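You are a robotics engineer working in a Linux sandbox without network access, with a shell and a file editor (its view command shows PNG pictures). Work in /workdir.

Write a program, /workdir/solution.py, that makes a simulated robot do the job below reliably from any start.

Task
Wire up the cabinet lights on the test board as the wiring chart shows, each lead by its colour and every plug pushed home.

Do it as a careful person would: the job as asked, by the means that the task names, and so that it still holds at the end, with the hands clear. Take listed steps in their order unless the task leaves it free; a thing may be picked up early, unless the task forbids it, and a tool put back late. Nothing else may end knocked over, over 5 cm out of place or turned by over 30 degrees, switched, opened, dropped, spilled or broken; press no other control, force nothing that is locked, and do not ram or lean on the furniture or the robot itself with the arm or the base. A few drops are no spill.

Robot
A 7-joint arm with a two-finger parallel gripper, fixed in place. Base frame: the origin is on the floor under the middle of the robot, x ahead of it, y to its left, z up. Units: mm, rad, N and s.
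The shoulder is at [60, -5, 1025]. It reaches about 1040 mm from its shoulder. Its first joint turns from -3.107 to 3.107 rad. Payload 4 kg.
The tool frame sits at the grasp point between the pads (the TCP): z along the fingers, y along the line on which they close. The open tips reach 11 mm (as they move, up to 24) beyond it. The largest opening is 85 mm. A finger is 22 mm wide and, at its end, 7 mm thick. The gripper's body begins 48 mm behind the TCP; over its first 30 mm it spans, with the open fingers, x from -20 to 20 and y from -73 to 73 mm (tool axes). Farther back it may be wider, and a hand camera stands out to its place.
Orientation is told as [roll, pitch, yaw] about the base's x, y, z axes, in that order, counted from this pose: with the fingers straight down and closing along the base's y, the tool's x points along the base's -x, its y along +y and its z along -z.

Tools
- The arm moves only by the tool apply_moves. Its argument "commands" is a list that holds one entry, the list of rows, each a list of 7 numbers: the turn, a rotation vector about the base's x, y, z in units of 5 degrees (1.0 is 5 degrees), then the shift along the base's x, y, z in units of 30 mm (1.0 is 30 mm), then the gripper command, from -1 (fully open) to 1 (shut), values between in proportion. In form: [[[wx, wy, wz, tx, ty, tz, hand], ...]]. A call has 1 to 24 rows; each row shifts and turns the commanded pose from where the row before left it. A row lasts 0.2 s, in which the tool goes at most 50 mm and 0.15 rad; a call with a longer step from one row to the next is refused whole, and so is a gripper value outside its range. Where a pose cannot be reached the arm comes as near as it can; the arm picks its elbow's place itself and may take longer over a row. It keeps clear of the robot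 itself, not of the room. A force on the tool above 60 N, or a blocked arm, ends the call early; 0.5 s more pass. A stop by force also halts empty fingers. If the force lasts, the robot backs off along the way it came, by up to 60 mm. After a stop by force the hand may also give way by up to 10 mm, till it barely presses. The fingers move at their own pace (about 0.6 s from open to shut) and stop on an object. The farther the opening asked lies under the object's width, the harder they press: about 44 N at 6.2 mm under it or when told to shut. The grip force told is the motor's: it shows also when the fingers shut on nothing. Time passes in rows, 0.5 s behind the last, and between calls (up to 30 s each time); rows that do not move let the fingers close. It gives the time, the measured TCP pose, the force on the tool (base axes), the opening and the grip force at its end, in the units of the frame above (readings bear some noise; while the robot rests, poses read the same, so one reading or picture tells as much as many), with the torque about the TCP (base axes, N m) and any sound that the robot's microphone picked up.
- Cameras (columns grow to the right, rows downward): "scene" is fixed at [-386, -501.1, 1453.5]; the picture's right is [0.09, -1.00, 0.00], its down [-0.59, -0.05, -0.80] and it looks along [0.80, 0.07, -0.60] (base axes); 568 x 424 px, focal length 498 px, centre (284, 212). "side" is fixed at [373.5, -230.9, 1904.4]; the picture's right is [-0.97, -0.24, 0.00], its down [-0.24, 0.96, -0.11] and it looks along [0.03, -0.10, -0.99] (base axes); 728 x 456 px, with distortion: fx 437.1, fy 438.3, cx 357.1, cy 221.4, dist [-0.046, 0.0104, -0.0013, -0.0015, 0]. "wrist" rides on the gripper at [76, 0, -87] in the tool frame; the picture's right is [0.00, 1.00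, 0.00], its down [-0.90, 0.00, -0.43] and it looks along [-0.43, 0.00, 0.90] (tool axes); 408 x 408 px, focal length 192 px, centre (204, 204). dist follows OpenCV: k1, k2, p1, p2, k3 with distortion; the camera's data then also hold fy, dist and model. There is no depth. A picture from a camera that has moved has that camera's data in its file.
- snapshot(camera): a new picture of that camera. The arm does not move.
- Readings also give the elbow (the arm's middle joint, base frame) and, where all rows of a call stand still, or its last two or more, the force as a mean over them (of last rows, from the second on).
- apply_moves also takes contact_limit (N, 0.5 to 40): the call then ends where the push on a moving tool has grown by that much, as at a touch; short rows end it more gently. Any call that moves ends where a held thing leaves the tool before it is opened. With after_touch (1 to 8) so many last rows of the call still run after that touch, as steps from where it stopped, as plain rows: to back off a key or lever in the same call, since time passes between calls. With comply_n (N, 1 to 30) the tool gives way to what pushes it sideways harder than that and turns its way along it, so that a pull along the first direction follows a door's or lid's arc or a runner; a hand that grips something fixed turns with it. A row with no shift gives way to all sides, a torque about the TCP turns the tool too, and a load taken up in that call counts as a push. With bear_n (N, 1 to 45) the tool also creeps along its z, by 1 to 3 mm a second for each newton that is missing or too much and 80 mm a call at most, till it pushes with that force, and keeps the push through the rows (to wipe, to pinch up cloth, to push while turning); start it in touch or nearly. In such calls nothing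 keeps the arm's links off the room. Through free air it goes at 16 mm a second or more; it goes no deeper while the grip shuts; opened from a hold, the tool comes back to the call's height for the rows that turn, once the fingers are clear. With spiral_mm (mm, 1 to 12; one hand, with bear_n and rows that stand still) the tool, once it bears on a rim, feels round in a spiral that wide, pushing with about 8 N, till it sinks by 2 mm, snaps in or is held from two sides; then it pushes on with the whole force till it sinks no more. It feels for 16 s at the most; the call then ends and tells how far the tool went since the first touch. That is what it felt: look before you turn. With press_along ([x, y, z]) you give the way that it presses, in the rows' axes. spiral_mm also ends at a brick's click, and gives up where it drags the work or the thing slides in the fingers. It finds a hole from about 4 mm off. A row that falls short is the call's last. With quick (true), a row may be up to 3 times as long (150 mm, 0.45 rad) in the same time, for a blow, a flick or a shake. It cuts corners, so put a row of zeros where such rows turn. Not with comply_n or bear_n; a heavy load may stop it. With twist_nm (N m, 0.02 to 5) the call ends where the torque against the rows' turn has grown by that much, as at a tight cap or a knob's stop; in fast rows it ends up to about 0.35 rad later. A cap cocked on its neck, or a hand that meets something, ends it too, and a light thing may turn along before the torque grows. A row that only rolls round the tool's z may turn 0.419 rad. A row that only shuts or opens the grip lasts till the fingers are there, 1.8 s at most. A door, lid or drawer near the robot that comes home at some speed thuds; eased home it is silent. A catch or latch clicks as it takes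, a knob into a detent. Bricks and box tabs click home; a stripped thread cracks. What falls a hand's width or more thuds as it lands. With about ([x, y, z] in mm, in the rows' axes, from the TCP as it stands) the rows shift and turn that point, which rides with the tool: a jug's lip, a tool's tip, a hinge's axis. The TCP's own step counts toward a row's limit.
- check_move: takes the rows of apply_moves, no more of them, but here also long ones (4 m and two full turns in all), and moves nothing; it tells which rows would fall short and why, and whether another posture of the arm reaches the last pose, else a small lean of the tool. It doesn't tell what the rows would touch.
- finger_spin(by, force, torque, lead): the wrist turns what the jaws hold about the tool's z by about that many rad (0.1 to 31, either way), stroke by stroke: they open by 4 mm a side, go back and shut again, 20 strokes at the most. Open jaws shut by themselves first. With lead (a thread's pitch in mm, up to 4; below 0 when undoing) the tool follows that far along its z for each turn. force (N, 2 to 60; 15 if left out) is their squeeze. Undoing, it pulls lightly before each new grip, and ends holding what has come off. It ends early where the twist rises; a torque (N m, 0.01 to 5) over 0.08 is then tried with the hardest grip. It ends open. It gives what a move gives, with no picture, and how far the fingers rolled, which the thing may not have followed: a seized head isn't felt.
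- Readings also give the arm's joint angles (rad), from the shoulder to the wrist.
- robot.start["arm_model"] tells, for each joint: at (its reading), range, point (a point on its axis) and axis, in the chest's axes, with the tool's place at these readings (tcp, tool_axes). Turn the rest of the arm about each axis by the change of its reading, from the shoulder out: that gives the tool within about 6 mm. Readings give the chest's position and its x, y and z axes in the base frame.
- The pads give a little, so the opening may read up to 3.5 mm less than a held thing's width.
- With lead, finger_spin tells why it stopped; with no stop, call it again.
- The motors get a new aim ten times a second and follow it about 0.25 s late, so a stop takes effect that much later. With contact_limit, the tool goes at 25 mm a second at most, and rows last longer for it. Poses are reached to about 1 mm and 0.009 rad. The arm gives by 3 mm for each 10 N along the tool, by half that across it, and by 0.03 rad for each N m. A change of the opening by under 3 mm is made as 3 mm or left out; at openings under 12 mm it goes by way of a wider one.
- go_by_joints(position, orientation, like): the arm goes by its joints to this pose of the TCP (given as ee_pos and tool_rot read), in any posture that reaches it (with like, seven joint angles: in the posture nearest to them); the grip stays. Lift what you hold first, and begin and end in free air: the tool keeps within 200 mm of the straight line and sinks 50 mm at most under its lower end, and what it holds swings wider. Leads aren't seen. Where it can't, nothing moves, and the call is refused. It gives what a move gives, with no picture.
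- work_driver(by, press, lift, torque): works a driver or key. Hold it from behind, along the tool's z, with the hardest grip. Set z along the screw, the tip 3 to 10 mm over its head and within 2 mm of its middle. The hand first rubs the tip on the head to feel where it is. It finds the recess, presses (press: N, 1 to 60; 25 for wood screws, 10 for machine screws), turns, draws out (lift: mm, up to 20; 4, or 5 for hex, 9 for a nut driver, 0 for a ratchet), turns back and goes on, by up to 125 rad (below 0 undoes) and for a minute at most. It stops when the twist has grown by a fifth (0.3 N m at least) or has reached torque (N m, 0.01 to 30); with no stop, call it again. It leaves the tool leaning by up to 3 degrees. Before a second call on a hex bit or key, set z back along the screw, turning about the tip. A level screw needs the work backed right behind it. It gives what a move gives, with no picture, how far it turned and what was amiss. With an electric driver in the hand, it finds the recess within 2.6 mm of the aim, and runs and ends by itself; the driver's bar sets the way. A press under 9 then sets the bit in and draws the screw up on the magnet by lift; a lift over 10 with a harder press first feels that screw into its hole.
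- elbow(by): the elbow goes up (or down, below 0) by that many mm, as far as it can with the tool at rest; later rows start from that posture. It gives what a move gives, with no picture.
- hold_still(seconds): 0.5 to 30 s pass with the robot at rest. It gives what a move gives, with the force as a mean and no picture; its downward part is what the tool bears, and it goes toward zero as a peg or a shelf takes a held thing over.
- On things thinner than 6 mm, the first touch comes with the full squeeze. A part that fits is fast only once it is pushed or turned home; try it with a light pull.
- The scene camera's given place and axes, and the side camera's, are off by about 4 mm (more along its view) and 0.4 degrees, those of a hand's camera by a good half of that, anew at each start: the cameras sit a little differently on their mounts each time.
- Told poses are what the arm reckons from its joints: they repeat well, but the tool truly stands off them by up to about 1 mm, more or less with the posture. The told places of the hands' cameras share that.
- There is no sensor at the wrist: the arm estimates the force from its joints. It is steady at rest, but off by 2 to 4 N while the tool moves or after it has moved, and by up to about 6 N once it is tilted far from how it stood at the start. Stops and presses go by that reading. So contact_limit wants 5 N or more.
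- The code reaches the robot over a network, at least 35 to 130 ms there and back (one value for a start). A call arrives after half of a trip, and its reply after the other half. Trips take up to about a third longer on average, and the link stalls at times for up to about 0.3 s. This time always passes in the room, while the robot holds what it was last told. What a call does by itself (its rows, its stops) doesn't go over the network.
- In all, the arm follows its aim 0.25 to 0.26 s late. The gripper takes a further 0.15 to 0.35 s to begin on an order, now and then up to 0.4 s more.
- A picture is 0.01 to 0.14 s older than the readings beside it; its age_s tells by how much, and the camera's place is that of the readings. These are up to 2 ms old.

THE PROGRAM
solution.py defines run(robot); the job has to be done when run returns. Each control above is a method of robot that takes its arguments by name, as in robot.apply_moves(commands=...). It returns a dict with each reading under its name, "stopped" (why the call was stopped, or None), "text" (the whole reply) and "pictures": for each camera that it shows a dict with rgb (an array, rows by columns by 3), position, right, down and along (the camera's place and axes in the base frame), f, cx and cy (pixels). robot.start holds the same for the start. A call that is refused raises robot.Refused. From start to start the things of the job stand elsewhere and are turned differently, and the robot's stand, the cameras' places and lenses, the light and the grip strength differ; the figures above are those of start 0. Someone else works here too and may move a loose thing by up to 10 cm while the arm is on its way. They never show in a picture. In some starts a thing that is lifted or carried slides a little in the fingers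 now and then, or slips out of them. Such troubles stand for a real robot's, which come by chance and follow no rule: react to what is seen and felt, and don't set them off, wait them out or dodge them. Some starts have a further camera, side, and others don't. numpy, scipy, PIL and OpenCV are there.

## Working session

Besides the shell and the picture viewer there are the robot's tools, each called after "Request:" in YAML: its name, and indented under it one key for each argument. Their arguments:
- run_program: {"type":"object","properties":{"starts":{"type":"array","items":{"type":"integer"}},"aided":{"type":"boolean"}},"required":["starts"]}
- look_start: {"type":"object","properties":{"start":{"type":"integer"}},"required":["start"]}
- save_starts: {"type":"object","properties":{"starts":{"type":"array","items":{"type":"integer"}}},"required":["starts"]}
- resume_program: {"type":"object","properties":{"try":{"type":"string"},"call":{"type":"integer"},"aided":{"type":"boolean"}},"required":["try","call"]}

Start 0 reads:
clock: 0.0
ee_pos: [424.4, -160.1, 1090.5]
tool_rot: [0.0, -0.002, 0.0]
contact_force: [0.0, 0.0, 0.0]
ft_torque: [0.0, 0.0, 0.0]
gripper_width: 85.3
finger_force: 0.2
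joint angles: [0.079, 0.222, 0.639, 1.501, -0.133, 1.463, -2.58]
elbow: [156.1, 0.8, 1434.9]
chest position: [-0.1, -0.1, 1024.7]
chest axes: [[1.0, 0.0, 0.0], [0.0, 1.0, 0.0], [0.0, 0.0, 1.0]]
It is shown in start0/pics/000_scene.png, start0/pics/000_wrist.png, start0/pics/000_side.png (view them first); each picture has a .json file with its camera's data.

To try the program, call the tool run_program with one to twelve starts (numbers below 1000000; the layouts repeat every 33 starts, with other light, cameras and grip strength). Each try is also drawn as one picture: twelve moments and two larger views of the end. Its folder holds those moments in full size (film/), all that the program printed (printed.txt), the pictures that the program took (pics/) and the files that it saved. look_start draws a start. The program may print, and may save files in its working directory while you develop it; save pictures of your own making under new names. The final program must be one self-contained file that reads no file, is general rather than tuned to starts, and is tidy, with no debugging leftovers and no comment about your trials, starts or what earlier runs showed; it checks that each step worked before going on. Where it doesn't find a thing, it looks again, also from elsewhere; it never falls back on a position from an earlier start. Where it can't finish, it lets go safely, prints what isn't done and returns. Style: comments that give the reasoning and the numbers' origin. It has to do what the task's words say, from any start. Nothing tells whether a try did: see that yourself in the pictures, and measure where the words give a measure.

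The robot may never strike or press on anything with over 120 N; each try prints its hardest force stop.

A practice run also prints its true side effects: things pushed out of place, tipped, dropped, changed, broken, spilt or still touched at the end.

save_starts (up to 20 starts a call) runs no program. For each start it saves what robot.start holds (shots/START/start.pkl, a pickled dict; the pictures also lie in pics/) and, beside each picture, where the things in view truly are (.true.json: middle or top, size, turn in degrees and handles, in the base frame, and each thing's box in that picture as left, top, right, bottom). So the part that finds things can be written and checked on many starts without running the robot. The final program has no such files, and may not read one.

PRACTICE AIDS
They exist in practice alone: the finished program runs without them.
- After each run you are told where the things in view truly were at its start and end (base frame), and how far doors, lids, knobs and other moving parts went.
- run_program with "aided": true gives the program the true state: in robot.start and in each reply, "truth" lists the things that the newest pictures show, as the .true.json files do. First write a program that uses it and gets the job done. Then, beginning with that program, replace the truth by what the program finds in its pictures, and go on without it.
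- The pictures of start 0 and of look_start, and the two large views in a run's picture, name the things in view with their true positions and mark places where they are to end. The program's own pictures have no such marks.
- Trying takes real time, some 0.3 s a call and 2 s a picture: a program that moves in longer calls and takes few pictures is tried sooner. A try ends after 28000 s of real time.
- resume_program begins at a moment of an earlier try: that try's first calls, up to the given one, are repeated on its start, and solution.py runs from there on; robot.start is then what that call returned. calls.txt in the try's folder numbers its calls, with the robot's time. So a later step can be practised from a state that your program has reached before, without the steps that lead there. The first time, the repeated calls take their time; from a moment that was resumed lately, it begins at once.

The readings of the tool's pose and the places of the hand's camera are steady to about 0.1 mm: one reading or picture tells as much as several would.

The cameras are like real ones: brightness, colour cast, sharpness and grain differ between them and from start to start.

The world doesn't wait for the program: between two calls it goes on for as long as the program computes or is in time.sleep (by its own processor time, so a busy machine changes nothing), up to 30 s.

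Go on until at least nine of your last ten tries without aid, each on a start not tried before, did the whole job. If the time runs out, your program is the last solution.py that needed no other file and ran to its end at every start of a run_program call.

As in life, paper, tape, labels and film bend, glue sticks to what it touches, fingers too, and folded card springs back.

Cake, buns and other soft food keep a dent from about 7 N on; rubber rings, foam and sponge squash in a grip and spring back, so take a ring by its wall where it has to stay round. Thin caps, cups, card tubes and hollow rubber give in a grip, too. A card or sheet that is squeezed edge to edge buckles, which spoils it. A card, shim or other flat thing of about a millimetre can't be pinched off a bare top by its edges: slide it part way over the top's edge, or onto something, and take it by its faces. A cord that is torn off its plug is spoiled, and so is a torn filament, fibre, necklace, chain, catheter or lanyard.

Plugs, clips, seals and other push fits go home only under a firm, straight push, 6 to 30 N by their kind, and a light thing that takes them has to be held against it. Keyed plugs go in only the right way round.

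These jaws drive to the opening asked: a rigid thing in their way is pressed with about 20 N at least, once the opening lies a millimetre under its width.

```bash
cd /workdir; ls -laR . | head -50; cat start0/pics/*.json; nproc; free -g; python3 -V; pip list 2>/dev/null | head -80
```

```text
.:
total 16
drwxr-xr-x  4 agent agent 4096 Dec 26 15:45 .
drwxr-xr-x 22 root  root  4096 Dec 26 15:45 ..
drwxr-xr-x  2 agent agent 4096 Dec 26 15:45 pics
drwxr-xr-x  3 agent agent 4096 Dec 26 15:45 start0

./pics:
total 8
drwxr-xr-x 2 agent agent 4096 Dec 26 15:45 .
drwxr-xr-x 4 agent agent 4096 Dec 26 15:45 ..

./start0:
total 12
drwxr-xr-x 3 agent agent 4096 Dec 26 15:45 .
drwxr-xr-x 4 agent agent 4096 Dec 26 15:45 ..
drwxr-xr-x 2 agent agent 4096 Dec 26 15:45 pics

./start0/pics:
total 1156
drwxr-xr-x 2 agent agent   4096 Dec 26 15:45 .
drwxr-xr-x 3 agent agent   4096 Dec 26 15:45 ..
-rw-r--r-- 1 agent agent    196 Jan  1  1970 000_scene.json
-rw-r--r-- 1 agent agent 413481 Jan  1  1970 000_scene.png
-rw-r--r-- 1 agent agent    275 Jan  1  1970 000_side.json
-rw-r--r-- 1 agent agent 515881 Jan  1  1970 000_side.png
-rw-r--r-- 1 agent agent    194 Jan  1  1970 000_wrist.json
-rw-r--r-- 1 agent agent 230183 Jan  1  1970 000_wrist.png
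{"position": [-386.0, -501.1, 1453.5], "right": [0.0879, -0.9961, 0.0], "down": [-0.595, -0.0525, -0.802], "along": [0.7989, 0.0705, -0.5973], "f": 498.2, "cx": 284.0, "cy": 212.0, "age_s": 0.042}{"position": [373.5, -230.9, 1904.4], "right": [-0.9702, -0.2422, 0.0], "down": [-0.2408, 0.9645, -0.1082], "along": [0.0262, -0.105, -0.9941], "f": 437.1, "cx": 357.1, "cy": 221.4, "fy": 438.3, "dist": [-0.046, 0.0104, -0.0013, -0.0015, 0], "model": "radial", "age_s": 0.05}{"position": [348.8, -160.1, 1177.5], "right": [0.0004, 1.0, -0.0003], "down": [0.9024, -0.0003, 0.431], "along": [0.431, -0.0004, -0.9024], "f": 192.5, "cx": 204.0, "cy": 204.0, "age_s": 0.014}2
               total        used        free      shared  buff/cache   available
Mem:               3           0           3           0           0           3
Swap:              0           0           0
Python 3.13.15
```

View /workdir/start0/pics/000_scene.png

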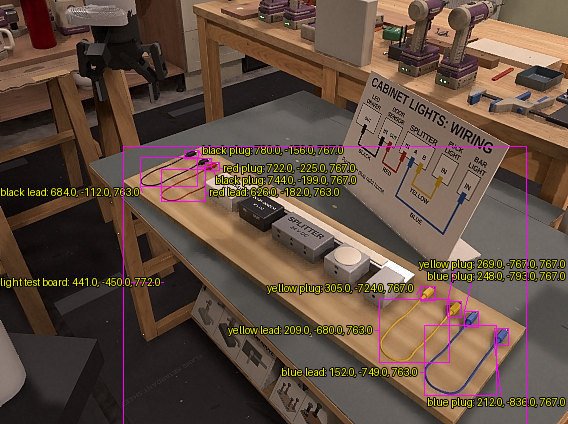

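View /workdir/start0/pics/000_wrist.png

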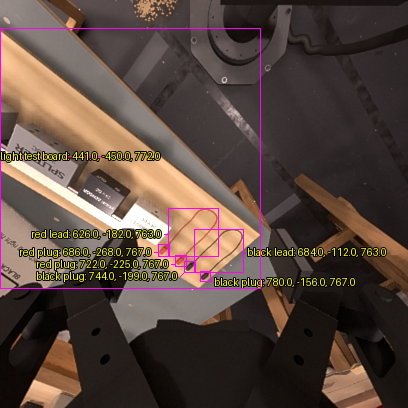

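View /workdir/start0/pics/000_side.png

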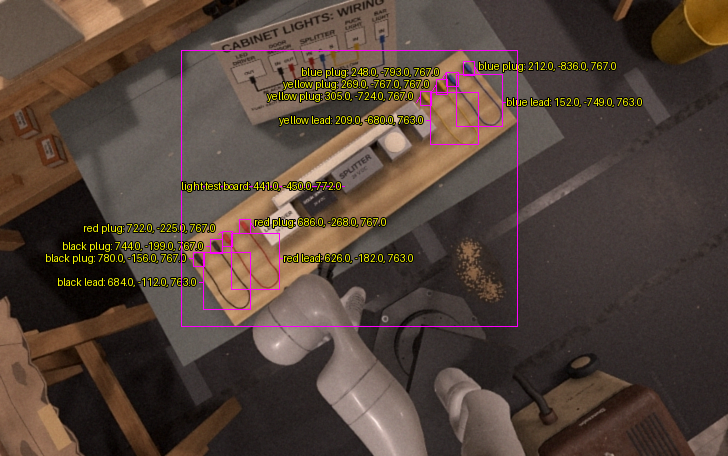

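Request:
save_starts:
  starts: [0,1,2,3,4,5,6,7,8,9,10,11,12,13,14,15,16,17,18,19]

```text
shots/0: start.pkl, pics/000_scene.true.json, pics/000_wrist.true.json, pics/000_side.true.json
shots/1: start.pkl, pics/000_scene.true.json, pics/000_wrist.true.json, pics/000_side.true.json
shots/2: start.pkl, pics/000_scene.true.json, pics/000_wrist.true.json, pics/000_side.true.json
shots/3: start.pkl, pics/000_scene.true.json, pics/000_wrist.true.json, pics/000_side.true.json
shots/4: start.pkl, pics/000_scene.true.json, pics/000_wrist.true.json, pics/000_side.true.json
shots/5: start.pkl, pics/000_scene.true.json, pics/000_wrist.true.json, pics/000_side.true.json
shots/6: start.pkl, pics/000_scene.true.json, pics/000_wrist.true.json, pics/000_side.true.json
shots/7: start.pkl, pics/000_scene.true.json, pics/000_wrist.true.json, pics/000_side.true.json
shots/8: start.pkl, pics/000_scene.true.json, pics/000_wrist.true.json, pics/000_side.true.json
shots/9: start.pkl, pics/000_scene.true.json, pics/000_wrist.true.json, pics/000_side.true.json
shots/10: start.pkl, pics/000_scene.true.json, pics/000_wrist.true.json, pics/000_side.true.json
shots/11: start.pkl, pics/000_scene.true.json, pics/000_wrist.true.json, pics/000_side.true.json
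shots/12: start.pkl, pics/000_scene.true.json, pics/000_wrist.true.json, pics/000_side.true.json
shots/13: start.pkl, pics/000_scene.true.json, pics/000_wrist.true.json, pics/000_side.true.json
shots/14: start.pkl, pics/000_scene.true.json, pics/000_wrist.true.json, pics/000_side.true.json
shots/15: start.pkl, pics/000_scene.true.json, pics/000_wrist.true.json, pics/000_side.true.json
shots/16: start.pkl, pics/000_scene.true.json, pics/000_wrist.true.json, pics/000_side.true.json
shots/17: start.pkl, pics/000_scene.true.json, pics/000_wrist.true.json, pics/000_side.true.json
shots/18: start.pkl, pics/000_scene.true.json, pics/000_wrist.true.json, pics/000_side.true.json
shots/19: start.pkl, pics/000_scene.true.json, pics/000_wrist.true.json, pics/000_side.true.json
```

Request:
save_starts:
  starts: [20,21,22,23,24,25,26,27,28,29,30,31,32]

```text
shots/20: start.pkl, pics/000_scene.true.json, pics/000_wrist.true.json, pics/000_side.true.json
shots/21: start.pkl, pics/000_scene.true.json, pics/000_wrist.true.json, pics/000_side.true.json
shots/22: start.pkl, pics/000_scene.true.json, pics/000_wrist.true.json, pics/000_side.true.json
shots/23: start.pkl, pics/000_scene.true.json, pics/000_wrist.true.json, pics/000_side.true.json
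shots/24: start.pkl, pics/000_scene.true.json, pics/000_wrist.true.json, pics/000_side.true.json
shots/25: start.pkl, pics/000_scene.true.json, pics/000_wrist.true.json, pics/000_side.true.json
shots/26: start.pkl, pics/000_scene.true.json, pics/000_wrist.true.json, pics/000_side.true.json
shots/27: start.pkl, pics/000_scene.true.json, pics/000_wrist.true.json, pics/000_side.true.json
shots/28: start.pkl, pics/000_scene.true.json, pics/000_wrist.true.json, pics/000_side.true.json
shots/29: start.pkl, pics/000_scene.true.json, pics/000_wrist.true.json, pics/000_side.true.json
shots/30: start.pkl, pics/000_scene.true.json, pics/000_wrist.true.json, pics/000_side.true.json
shots/31: start.pkl, pics/000_scene.true.json, pics/000_wrist.true.json, pics/000_side.true.json
shots/32: start.pkl, pics/000_scene.true.json, pics/000_wrist.true.json, pics/000_side.true.json
```

```bash
cd /workdir; ls -R shots/0; cat shots/0/pics/000_scene.true.json; echo; python3 -c "
import pickle
s=pickle.load(open('shots/0/start.pkl','rb'))
for k,v in s.items():
    if k=='pictures':
        for c,p in v.items(): print(c,{a:(b if a!='rgb' else b.shape) for a,b in p.items()})
    else: print(k,':',v)
"; python3 -c "import cv2,scipy,numpy,PIL;print(cv2.__version__,scipy.__version__,numpy.__version__,PIL.__version__)"; python3 -c "import matplotlib" ; python3 -c "import torch"; python3 -c "import sklearn"; which gcc; fc-list | head
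```

```text
shots/0:
pics
start.pkl

shots/0/pics:
000_scene.json
000_scene.png
000_scene.true.json
000_side.json
000_side.png
000_side.true.json
000_wrist.json
000_wrist.png
000_wrist.true.json
{"time_s": 0.0, "things": [{"name": "black lead", "centre": [684.0, -112.0, 763.0], "corners": [[764.0, -143.0, 767.0], [643.0, -59.0, 763.0], [623.0, -90.0, 763.0], [728.0, -186.0, 767.0]], "top_z": 767.0, "box": [140, 157, 197, 186]}, {"name": "black plug", "centre": [780.0, -156.0, 767.0], "size": [12.0, 12.0, 46.0], "yaw": -130.0, "tilt": 90, "foot_top_z": [761.0, 773.0], "box": [184, 150, 198, 158]}, {"name": "black plug", "centre": [744.0, -199.0, 767.0], "size": [12.0, 12.0, 46.0], "yaw": -130.0, "tilt": 90, "foot_top_z": [761.0, 773.0], "box": [197, 158, 211, 166]}, {"name": "red lead", "centre": [626.0, -182.0, 763.0], "corners": [[706.0, -212.0, 767.0], [589.0, -127.0, 763.0], [564.0, -159.0, 763.0], [670.0, -255.0, 767.0]], "top_z": 767.0, "box": [161, 169, 205, 201]}, {"name": "red plug", "centre": [722.0, -225.0, 767.0], "size": [12.0, 12.0, 46.0], "yaw": -130.0, "tilt": 90, "foot_top_z": [761.0, 773.0], "box": [205, 162, 219, 170]}, {"name": "red plug", "centre": [686.0, -268.0, 767.0], "size": [12.0, 12.0, 46.0], "yaw": -130.0, "tilt": 90, "foot_top_z": [761.0, 773.0]}, {"name": "blue lead", "centre": [152.0, -749.0, 763.0], "corners": [[232.0, -780.0, 767.0], [119.0, -695.0, 763.0], [93.0, -731.0, 763.0], [196.0, -823.0, 767.0]], "top_z": 767.0, "box": [424, 325, 496, 395]}, {"name": "blue plug", "centre": [248.0, -793.0, 767.0], "size": [12.0, 12.0, 46.0], "yaw": -130.0, "tilt": 90, "foot_top_z": [761.0, 773.0], "box": [464, 311, 478, 327]}, {"name": "blue plug", "centre": [212.0, -836.0, 767.0], "size": [12.0, 12.0, 46.0], "yaw": -130.0, "tilt": 90, "foot_top_z":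 [761.0, 773.0], "box": [494, 328, 508, 345]}, {"name": "yellow lead", "centre": [209.0, -680.0, 763.0], "corners": [[289.0, -711.0, 767.0], [172.0, -627.0, 763.0], [147.0, -658.0, 763.0], [253.0, -754.0, 767.0]], "top_z": 767.0, "box": [379, 299, 449, 362]}, {"name": "yellow plug", "centre": [305.0, -724.0, 767.0], "size": [12.0, 12.0, 46.0], "yaw": -130.0, "tilt": 90, "foot_top_z": [761.0, 773.0], "box": [420, 286, 435, 300]}, {"name": "yellow plug", "centre": [269.0, -767.0, 767.0], "size": [12.0, 12.0, 46.0], "yaw": -130.0, "tilt": 90, "foot_top_z": [761.0, 773.0], "box": [447, 301, 461, 317]}, {"name": "light test board", "centre": [441.0, -450.0, 772.0], "size": [930.0, 256.0, 64.0], "yaw": -130.0, "tilt": 0, "foot_top_z": [740.0, 804.0], "box": [123, 146, 526, 424]}]}
stopped : None
text : clock: 0.0
ee_pos: [424.4, -160.1, 1090.5]
tool_rot: [0.0, -0.002, 0.0]
contact_force: [0.0, 0.0, 0.0]
ft_torque: [0.0, 0.0, 0.0]
gripper_width: 85.3
finger_force: 0.2
joint angles: [0.079, 0.222, 0.639, 1.501, -0.133, 1.463, -2.58]
elbow: [156.1, 0.8, 1434.9]
chest position: [-0.1, -0.1, 1024.7]
chest axes: [[1.0, 0.0, 0.0], [0.0, 1.0, 0.0], [0.0, 0.0, 1.0]]
clock : 0.0
ee_pos : [424.4, -160.1, 1090.5]
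tool_rot : [0.0, -0.002, 0.0]
contact_force : [0.0, 0.0, 0.0]
ft_torque : [0.0, 0.0, 0.0]
gripper_width : 85.3
finger_force : 0.2
joint angles : [0.079, 0.222, 0.639, 1.501, -0.133, 1.463, -2.58]
elbow : [156.1, 0.8, 1434.9]
chest position : [-0.1, -0.1, 1024.7]
chest axes : [[1.0, 0.0, 0.0], [0.0, 1.0, 0.0], [0.0, 0.0, 1.0]]
scene {'position': array([-386. , -501.1, 1453.5]), 'right': array([ 0.0879, -0.9961,  0.    ]), 'down': array([-0.595 , -0.0525, -0.802 ]), 'along': array([ 0.7989,  0.0705, -0.5973]), 'f': 498.2, 'cx': 284.0, 'cy': 212.0, 'age_s': 0.042, 'rgb': (424, 568, 3)}
wrist {'position': array([ 348.8, -160.1, 1177.5]), 'right': array([ 4.e-04,  1.e+00, -3.e-04]), 'down': array([ 9.024e-01, -3.000e-04,  4.310e-01]), 'along': array([ 4.310e-01, -4.000e-04, -9.024e-01]), 'f': 192.5, 'cx': 204.0, 'cy': 204.0, 'age_s': 0.014, 'rgb': (408, 408, 3)}
side {'position': array([ 373.5, -230.9, 1904.4]), 'right': array([-0.9702, -0.2422,  0.    ]), 'down': array([-0.2408,  0.9645, -0.1082]), 'along': array([ 0.0262, -0.105 , -0.9941]), 'f': 437.1, 'cx': 357.1, 'cy': 221.4, 'fy': 438.3, 'dist': array([-0.046 ,  0.0104, -0.0013, -0.0015,  0.    ]), 'model': 'radial', 'age_s': 0.05, 'rgb': (456, 728, 3)}
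arm_model : {'at': [0.07784, 0.22096, 0.63809, 1.50046, -0.13247, 1.46241, -2.57925], 'range': [[-3.05433, 3.05433], [-2.19911, 2.19911], [-3.05433, 3.05433], [0.03491, 2.53073], [-3.05433, 3.05433], [-2.04204, 2.04204], [-3.05433, 3.05433]], 'point': [[60.0, 0.0, -128.4], [60.4, -5.4, 0.0], [106.9, -8.1, 205.3], [156.1, 0.8, 409.7], [334.7, -104.3, 386.6], [423.9, -160.4, 375.2], [424.2, -160.2, 207.8]], 'axis': [[0.0, 0.0, 1.0], [-0.0777, 0.997, 0.0], [-0.2184, -0.017, -0.9757], [0.517, 0.846, -0.1305], [-0.841, 0.5304, 0.107], [0.5336, 0.8458, 0.0008], [-0.0015, 0.0, 1.0]], 'slides': [False, False, False, False, False, False, False], 'tcp': [424.4, -160.2, 65.7], 'tool_axes': [[-1.0, 0.0005, -0.0015], [0.0005, 1.0, 0.0], [0.0015, 0.0, -1.0]]}
4.12.0 1.16.1 2.3.5 12.3.0Traceback (most recent call last):
  File "<string>", line 1, in <module>
    import matplotlib
ModuleNotFoundError: No module named 'matplotlib'
Traceback (most recent call last):
  File "<string>", line 1, in <module>
    import torch
ModuleNotFoundError: No module named 'torch'
Traceback (most recent call last):
  File "<string>", line 1, in <module>
    import sklearn
ModuleNotFoundError: No module named 'sklearn'
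which: no gcc in (/usr/local/sbin:/usr/local/bin:/usr/sbin:/usr/bin:/sbin:/bin)
bash: fc-list: command not found
```

```bash
cd /workdir; mkdir -p v; cat > mont.py <<'E'
import cv2,sys,numpy as np,pickle,json
def mont(ims,cols,size=None):
    if size: ims=[cv2.resize(i,size,interpolation=cv2.INTER_AREA) for i in ims]
    h=max(i.shape[0] for i in ims);w=max(i.shape[1] for i in ims)
    rows=(len(ims)+cols-1)//cols
    o=np.zeros((rows*h,cols*w,3),np.uint8)
    for k,i in enumerate(ims):
        o[k//cols*h:k//cols*h+i.shape[0],k%cols*w:k%cols*w+i.shape[1]]=i
    return o
E
python3 -c "
from mont import *
for g in range(3):
    ims=[]
    for s in range(g*12,min(33,g*12+12)):
        im=cv2.imread(f'shots/{s}/pics/000_scene.png'); cv2.putText(im,str(s),(5,25),0,0.9,(0,255,255),2); ims.append(im)
    cv2.imwrite(f'v/sc{g}.png',mont(ims,3))
for s in range(33):
    st=pickle.load(open(f'shots/{s}/start.pkl','rb'))
    th={}
    for c in st['pictures']:
        t=json.load(open(f'shots/{s}/pics/000_{c}.true.json'))['things']
        b=[x for x in t if 'board' in x['name']]
        if b: B=b[0]
    print(s,list(st['pictures']),st['ee_pos'],st['tool_rot'],B['centre'],B['size'],B['yaw'],B['foot_top_z'],st['pictures']['wrist']['f'],st['pictures']['wrist']['rgb'].shape, st['pictures']['scene']['position'],st['chest position'])
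"
```

```text
0 ['scene', 'wrist', 'side'] [424.4, -160.1, 1090.5] [0.0, -0.002, 0.0] [441.0, -450.0, 772.0] [930.0, 256.0, 64.0] -130.0 [740.0, 804.0] 192.5 (408, 408, 3) [-386.  -501.1 1453.5] [-0.1, -0.1, 1024.7]
1 ['scene', 'wrist', 'side'] [52.4, -372.5, 1086.2] [0.0, 0.0, 0.001] [441.0, -450.0, 772.0] [930.0, 256.0, 64.0] -130.0 [740.0, 804.0] 192.5 (408, 408, 3) [ 645.   405.2 1399.2] [-0.1, -0.0, 1024.8]
2 ['scene', 'wrist', 'side'] [525.8, -137.9, 1020.0] [0.0, 0.0, 0.002] [390.0, -373.0, 772.0] [930.0, 256.0, 64.0] -129.0 [740.0, 804.0] 192.5 (408, 408, 3) [-384.8 -599.3 1445.1] [0.0, 0.1, 1024.8]
3 ['scene', 'wrist', 'side'] [335.1, 313.9, 1050.2] [0.0, 0.002, -0.002] [361.0, 375.0, 772.0] [930.0, 256.0, 64.0] -42.0 [740.0, 804.0] 192.5 (408, 408, 3) [-425.6  390.6 1520.7] [0.1, 0.1, 1025.0]
4 ['scene', 'wrist', 'side'] [160.9, -446.4, 994.5] [0.0, 0.0, 0.004] [412.0, -372.0, 772.0] [930.0, 256.0, 64.0] -139.0 [740.0, 804.0] 192.5 (408, 408, 3) [ 857.1  578.5 1717.3] [-0.1, 0.1, 1024.8]
5 ['scene', 'wrist', 'side'] [434.4, 118.8, 1045.7] [0.0, -0.002, -0.001] [477.0, 14.0, 772.0] [930.0, 256.0, 64.0] -92.0 [740.0, 804.0] 192.5 (408, 408, 3) [ 597.   593.3 1713.1] [0.0, 0.0, 1024.8]
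6 ['scene', 'wrist', 'side'] [245.0, -389.0, 1096.3] [0.0, 0.002, 0.0] [477.0, 14.0, 772.0] [930.0, 256.0, 64.0] -92.0 [740.0, 804.0] 192.5 (408, 408, 3) [ 180.7  619.1 1413.6] [0.0, -0.2, 1024.9]
7 ['scene', 'wrist', 'side'] [163.7, -430.0, 1012.2] [-0.002, -0.002, -0.002] [493.0, -367.0, 772.0] [930.0, 256.0, 64.0] -135.0 [740.0, 804.0] 192.5 (408, 408, 3) [ 391.   397.1 1573.2] [-0.0, -0.1, 1025.1]
8 ['scene', 'wrist', 'side'] [289.5, -357.3, 1060.1] [0.0, 0.0, 0.002] [372.0, -499.0, 772.0] [930.0, 256.0, 64.0] -139.0 [740.0, 804.0] 192.5 (408, 408, 3) [ 964.6  469.4 1661. ] [-0.0, 0.0, 1024.8]
9 ['scene', 'wrist', 'side'] [488.3, 140.9, 1015.1] [0.002, -0.001, 0.0] [489.0, -25.0, 772.0] [930.0, 256.0, 64.0] -90.0 [740.0, 804.0] 192.5 (408, 408, 3) [ -14.2 -760.6 1967.3] [-0.0, 0.2, 1024.6]
10 ['scene', 'wrist', 'side'] [205.2, -395.5, 1044.1] [0.0, 0.0, 0.0] [322.0, -332.0, 772.0] [930.0, 256.0, 64.0] -138.0 [740.0, 804.0] 192.5 (408, 408, 3) [ 486.7  365.6 1586.3] [0.1, 0.0, 1024.8]
11 ['scene', 'wrist', 'side'] [220.6, -403.2, 1080.1] [0.0, 0.0, 0.0] [421.0, -453.0, 772.0] [930.0, 256.0, 64.0] -137.0 [740.0, 804.0] 192.5 (408, 408, 3) [ 585.2  163.7 1646.4] [0.1, -0.1, 1024.9]
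12 ['scene', 'wrist', 'side'] [242.7, 390.8, 1079.4] [0.0, 0.0, 0.0] [319.0, 418.0, 772.0] [930.0, 256.0, 64.0] -48.0 [740.0, 804.0] 192.5 (408, 408, 3) [ 443.9 -419.7 1386.8] [0.1, 0.1, 1024.8]
13 ['scene', 'wrist', 'side'] [493.8, -226.5, 1010.7] [0.0, 0.0, 0.0] [535.0, 5.0, 772.0] [930.0, 256.0, 64.0] -90.0 [740.0, 804.0] 192.5 (408, 408, 3) [1.2000e+00 6.2340e+02 1.4711e+03] [-0.1, 0.1, 1024.9]
14 ['scene', 'wrist', 'side'] [439.2, -10.2, 1063.1] [0.0, 0.0, -0.002] [535.0, 5.0, 772.0] [930.0, 256.0, 64.0] -90.0 [740.0, 804.0] 192.5 (408, 408, 3) [-307.  -812.4 1486.5] [0.1, 0.1, 1024.8]
15 ['scene', 'wrist', 'side'] [17.3, -462.6, 1012.1] [0.0, 0.0, 0.0] [535.0, 5.0, 772.0] [930.0, 256.0, 64.0] -90.0 [740.0, 804.0] 192.5 (408, 408, 3) [ 656.5  294.3 2008.8] [0.0, 0.1, 1024.9]
16 ['scene', 'wrist', 'side'] [72.7, -453.6, 1055.0] [0.002, 0.0, 0.002] [383.0, -455.0, 772.0] [930.0, 256.0, 64.0] -140.0 [740.0, 804.0] 192.5 (408, 408, 3) [ 362.9  603.2 1721.2] [0.1, -0.1, 1024.9]
17 ['scene', 'wrist', 'side'] [65.4, -454.4, 1027.2] [0.002, 0.0, 0.0] [383.0, -455.0, 772.0] [930.0, 256.0, 64.0] -140.0 [740.0, 804.0] 192.5 (408, 408, 3) [ 494.5  706.1 1650.9] [-0.1, 0.0, 1024.9]
18 ['scene', 'wrist', 'side'] [136.7, -466.3, 1028.5] [0.0, 0.0, 0.0] [440.0, -485.0, 772.0] [930.0, 256.0, 64.0] -131.0 [740.0, 804.0] 192.5 (408, 408, 3) [ 476.5  145.2 1697.4] [0.0, -0.0, 1024.8]
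19 ['scene', 'wrist', 'side'] [179.6, -423.2, 1082.5] [0.0, 0.0, 0.0] [437.0, -427.0, 772.0] [930.0, 256.0, 64.0] -133.0 [740.0, 804.0] 192.5 (408, 408, 3) [ 447.3  130.3 1701.9] [0.1, 0.0, 1024.6]
20 ['scene', 'wrist', 'side'] [457.1, -52.4, 1085.9] [0.0, -0.002, 0.0] [437.0, -427.0, 772.0] [930.0, 256.0, 64.0] -133.0 [740.0, 804.0] 192.5 (408, 408, 3) [-247.6 -477.9 1677. ] [-0.1, 0.0, 1024.9]
21 ['scene', 'wrist', 'side'] [40.8, -457.3, 1018.0] [0.002, 0.0, 0.0] [358.0, -364.0, 772.0] [930.0, 256.0, 64.0] -141.0 [740.0, 804.0] 192.5 (408, 408, 3) [ 354.9  749.8 1685. ] [0.2, 0.2, 1024.9]
22 ['scene', 'wrist', 'side'] [116.4, -443.8, 1057.1] [0.004, 0.0, 0.0] [322.0, -474.0, 772.0] [930.0, 256.0, 64.0] -140.0 [740.0, 804.0] 192.5 (408, 408, 3) [ 618.3  266.3 1548.7] [-0.1, 0.0, 1024.7]
23 ['scene', 'wrist', 'side'] [453.5, 77.2, 1041.7] [0.0, 0.0, -0.002] [466.0, -170.0, 772.0] [930.0, 256.0, 64.0] -91.0 [740.0, 804.0] 192.5 (408, 408, 3) [ -179.2 -1131.8  1576.2] [-0.2, 0.1, 1024.9]
24 ['scene', 'wrist', 'side'] [511.3, -184.3, 1025.2] [0.0, -0.002, 0.002] [324.0, -438.0, 772.0] [930.0, 256.0, 64.0] -134.0 [740.0, 804.0] 192.5 (408, 408, 3) [-557.5 -666.  1873.4] [0.0, -0.1, 1024.8]
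25 ['scene', 'wrist', 'side'] [251.2, -385.3, 1061.1] [0.002, 0.002, 0.002] [332.0, -452.0, 772.0] [930.0, 256.0, 64.0] -139.0 [740.0, 804.0] 192.5 (408, 408, 3) [-983.1 -496.4 2088.9] [-0.0, 0.1, 1024.8]
26 ['scene', 'wrist', 'side'] [506.6, 20.1, 1065.5] [0.002, 0.0, 0.0] [332.0, -452.0, 772.0] [930.0, 256.0, 64.0] -139.0 [740.0, 804.0] 192.5 (408, 408, 3) [ 648.5  328.9 1987.1] [0.1, -0.0, 1024.6]
27 ['scene', 'wrist', 'side'] [531.6, -43.8, 1023.1] [0.0, 0.0, 0.0] [429.0, -333.0, 772.0] [930.0, 256.0, 64.0] -139.0 [740.0, 804.0] 192.5 (408, 408, 3) [-348.1 -557.  1473.4] [0.2, -0.1, 1024.8]
28 ['scene', 'wrist', 'side'] [245.0, -389.2, 1058.9] [0.0, 0.0, 0.0] [360.0, -464.0, 772.0] [930.0, 256.0, 64.0] -136.0 [740.0, 804.0] 192.5 (408, 408, 3) [-366.4 -783.6 1491.6] [-0.0, 0.0, 1024.8]
29 ['scene', 'wrist', 'side'] [-38.5, -375.0, 1081.9] [0.0, 0.0, 0.003] [360.0, -464.0, 772.0] [930.0, 256.0, 64.0] -136.0 [740.0, 804.0] 192.5 (408, 408, 3) [ 649.8  238.3 1534.7] [0.1, -0.1, 1024.8]
30 ['scene', 'wrist', 'side'] [479.2, -256.6, 1038.4] [0.0, 0.0, 0.002] [382.0, -294.0, 772.0] [930.0, 256.0, 64.0] -138.0 [740.0, 804.0] 192.5 (408, 408, 3) [ 797.2  401.5 1495.3] [-0.0, 0.0, 1024.8]
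31 ['scene', 'wrist', 'side'] [337.4, -339.9, 1047.7] [0.0, 0.0, 0.0] [483.0, -455.0, 772.0] [930.0, 256.0, 64.0] -128.0 [740.0, 804.0] 192.5 (408, 408, 3) [ 529.   373.9 1473. ] [0.1, 0.1, 1024.9]
32 ['scene', 'wrist', 'side'] [324.9, -325.2, 1094.7] [0.0, 0.0, 0.002] [440.0, -436.0, 772.0] [930.0, 256.0, 64.0] -135.0 [740.0, 804.0] 192.5 (408, 408, 3) [ 396.   484.8 1892.8] [-0.0, -0.1, 1024.8]
```

View /workdir/v/sc0.png

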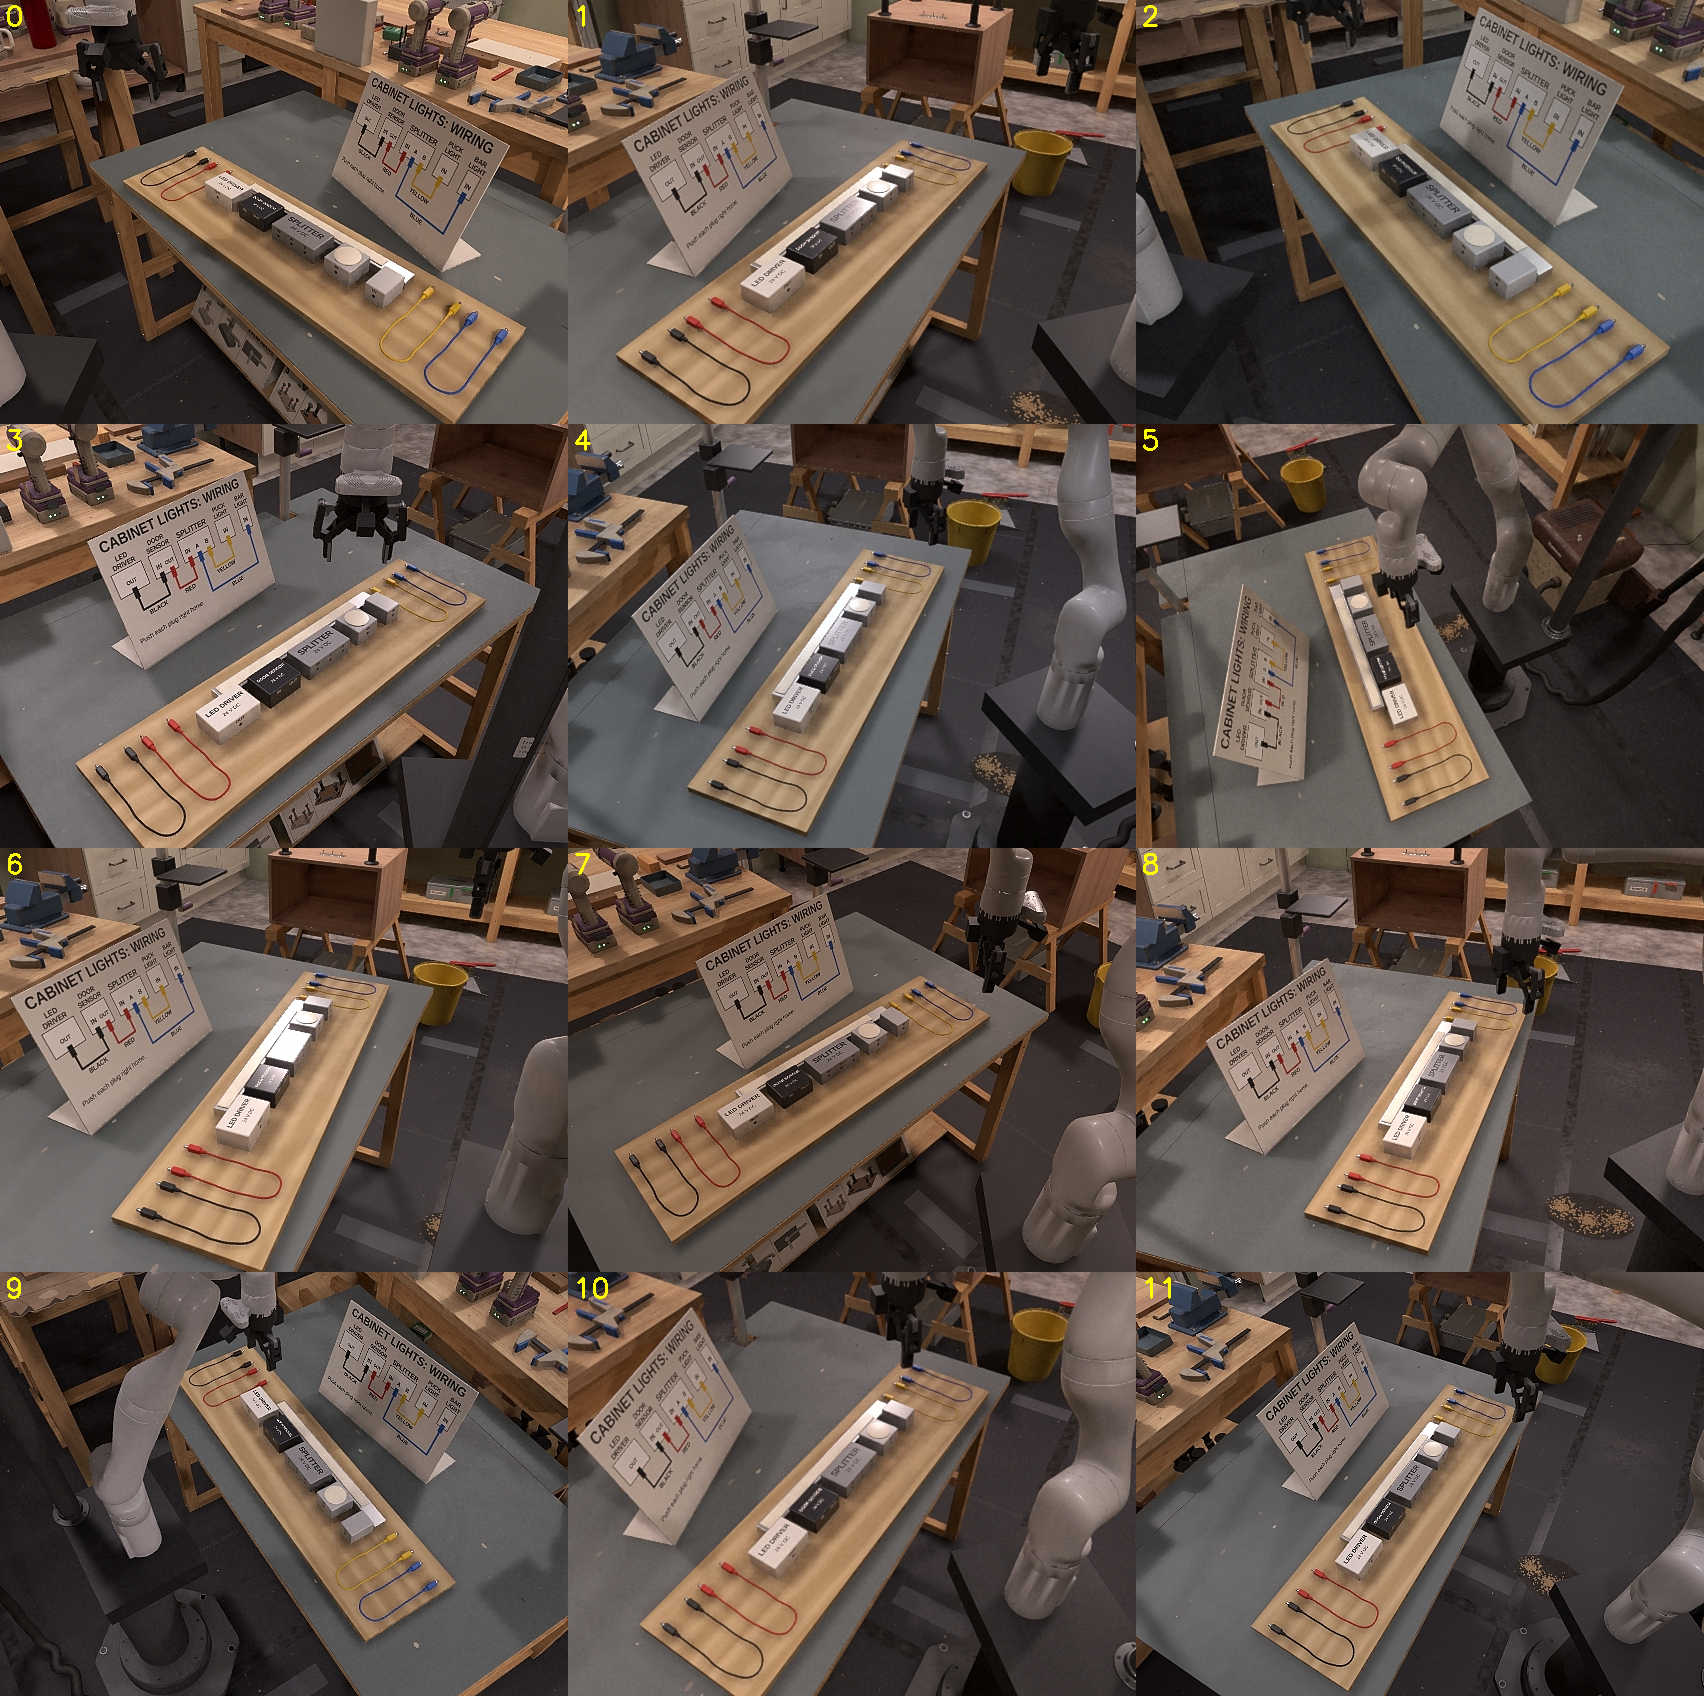

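View /workdir/v/sc1.png

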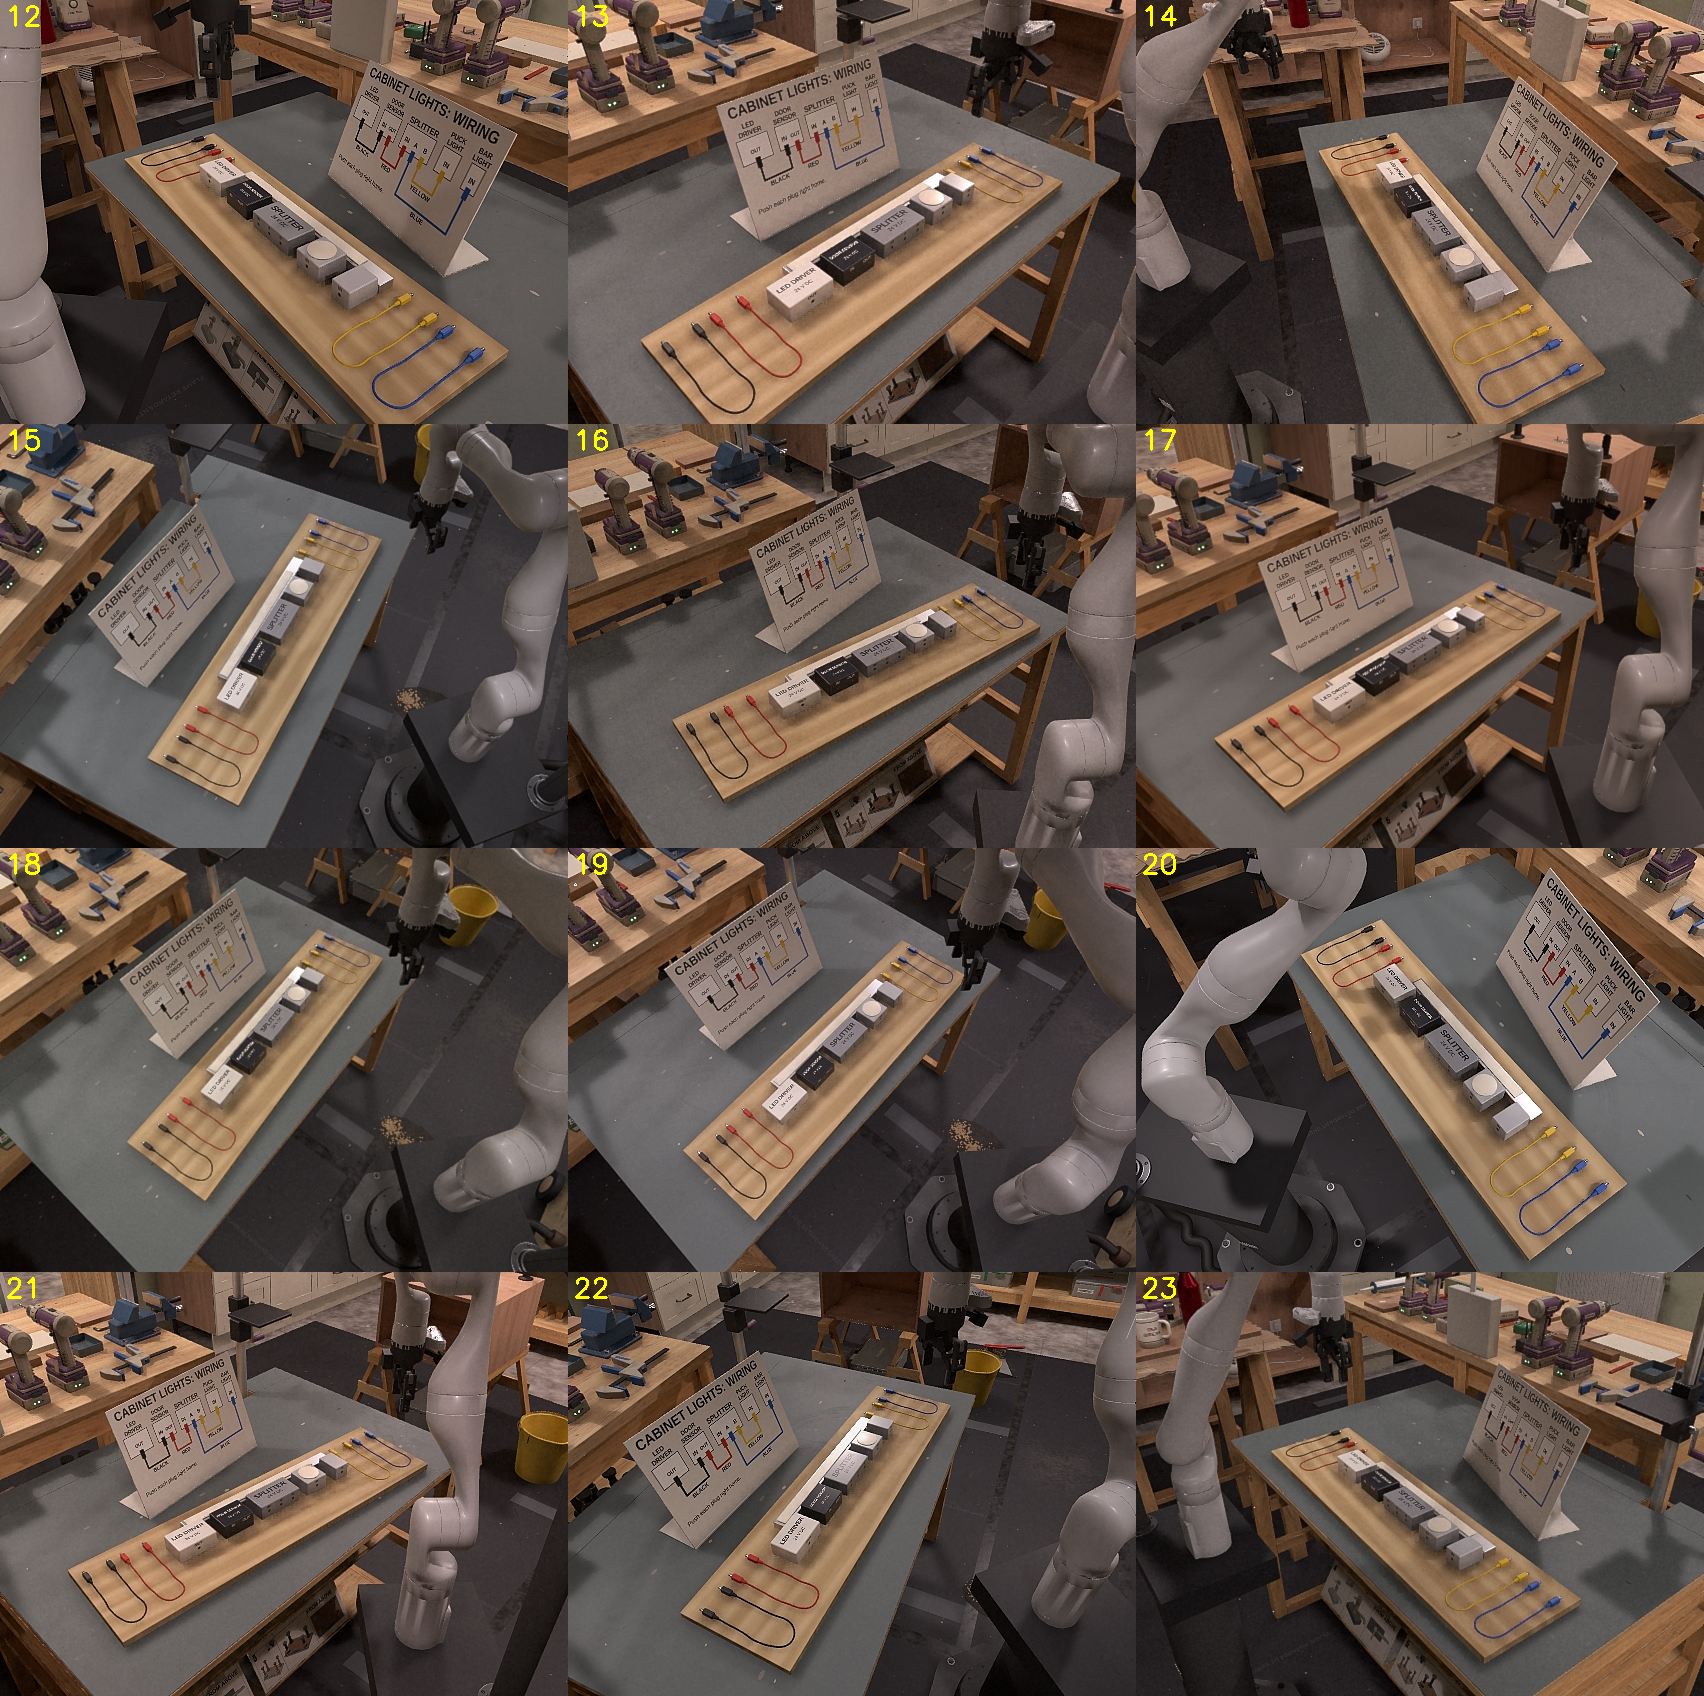

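View /workdir/v/sc2.png

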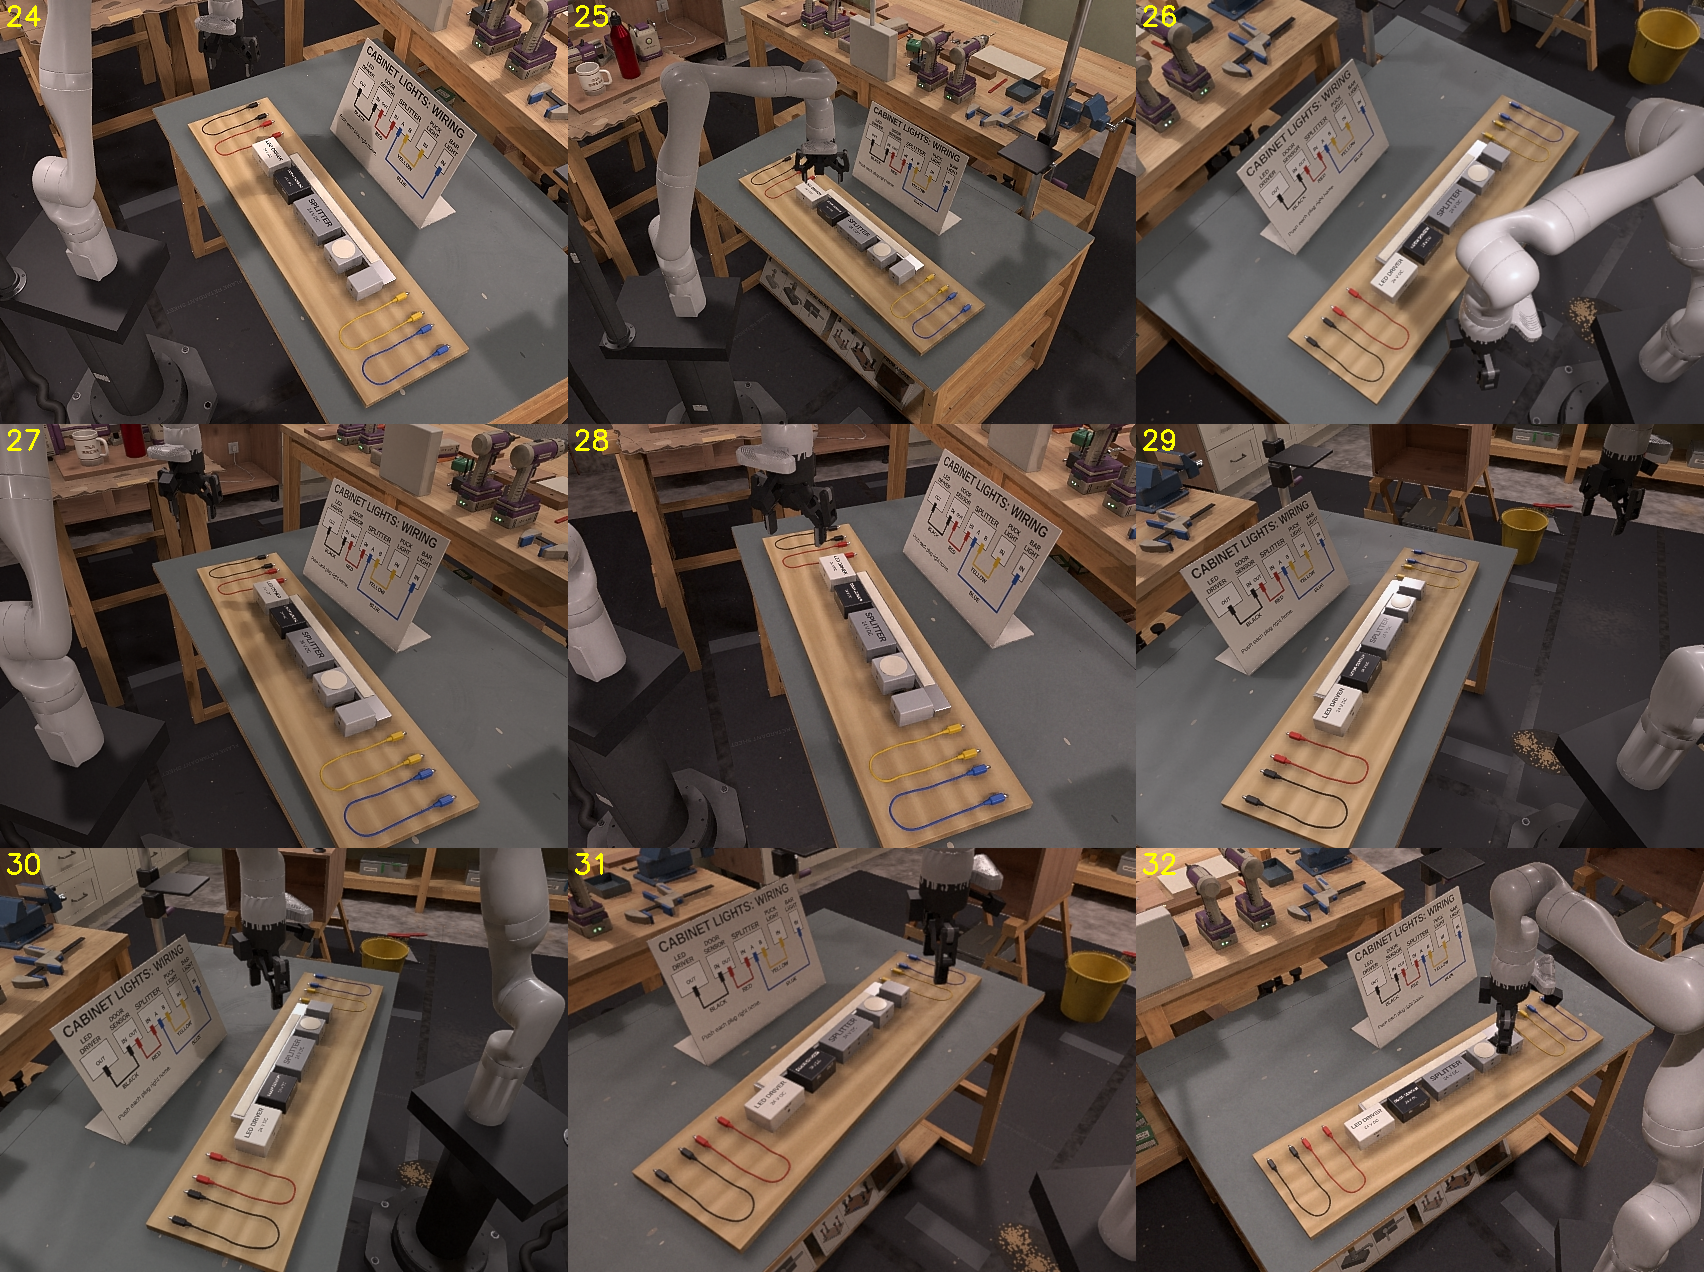

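```bash
cd /workdir; python3 -c "
from mont import *
for s in range(33):
    st=pickle.load(open(f'shots/{s}/start.pkl','rb'))
    th={}
    for c in st['pictures']:
        t=json.load(open(f'shots/{s}/pics/000_{c}.true.json'))['things']
        for x in t: th[(x['name'],tuple(x['centre']))]=x
    B=[x for x in th.values() if 'board' in x['name']][0]
    a=np.radians(B['yaw']); u=np.array([np.cos(a),np.sin(a)]); v=np.array([-u[1],u[0]])
    o=[]
    for x in th.values():
        if 'plug' in x['name']:
            d=np.array(x['centre'][:2])-B['centre'][:2]
            o.append((round(d@u),round(d@v),x['name'][:3],round(x['yaw']-B['yaw'])))
    r=-np.array(B['centre'][:2])+[60,0]
    print(s,sorted(o), 'shoulder',round(r@u),round(r@v), set(x['name'] for x in th.values() if 'plug' not in x['name'] and 'lead' not in x['name']))
"
```

```text
0 [(-443, 71, 'bla', 0), (-387, 71, 'bla', 0), (-353, 71, 'red', 0), (-297, 71, 'red', 0), (297, 72, 'yel', 0), (353, 72, 'yel', 0), (387, 73, 'blu', 0), (443, 73, 'blu', 0)] shoulder -100 -581 {'light test board'}Traceback (most recent call last):
  File "<string>", line 9, in <module>
    B=[x for x in th.values() if 'board' in x['name']][0]
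      ~~~~~~~~~~~~~~~~~~~~~~~~~~~~~~~~~~~~~~~~~~~~~~~~^^^
IndexError: list index out of range
```

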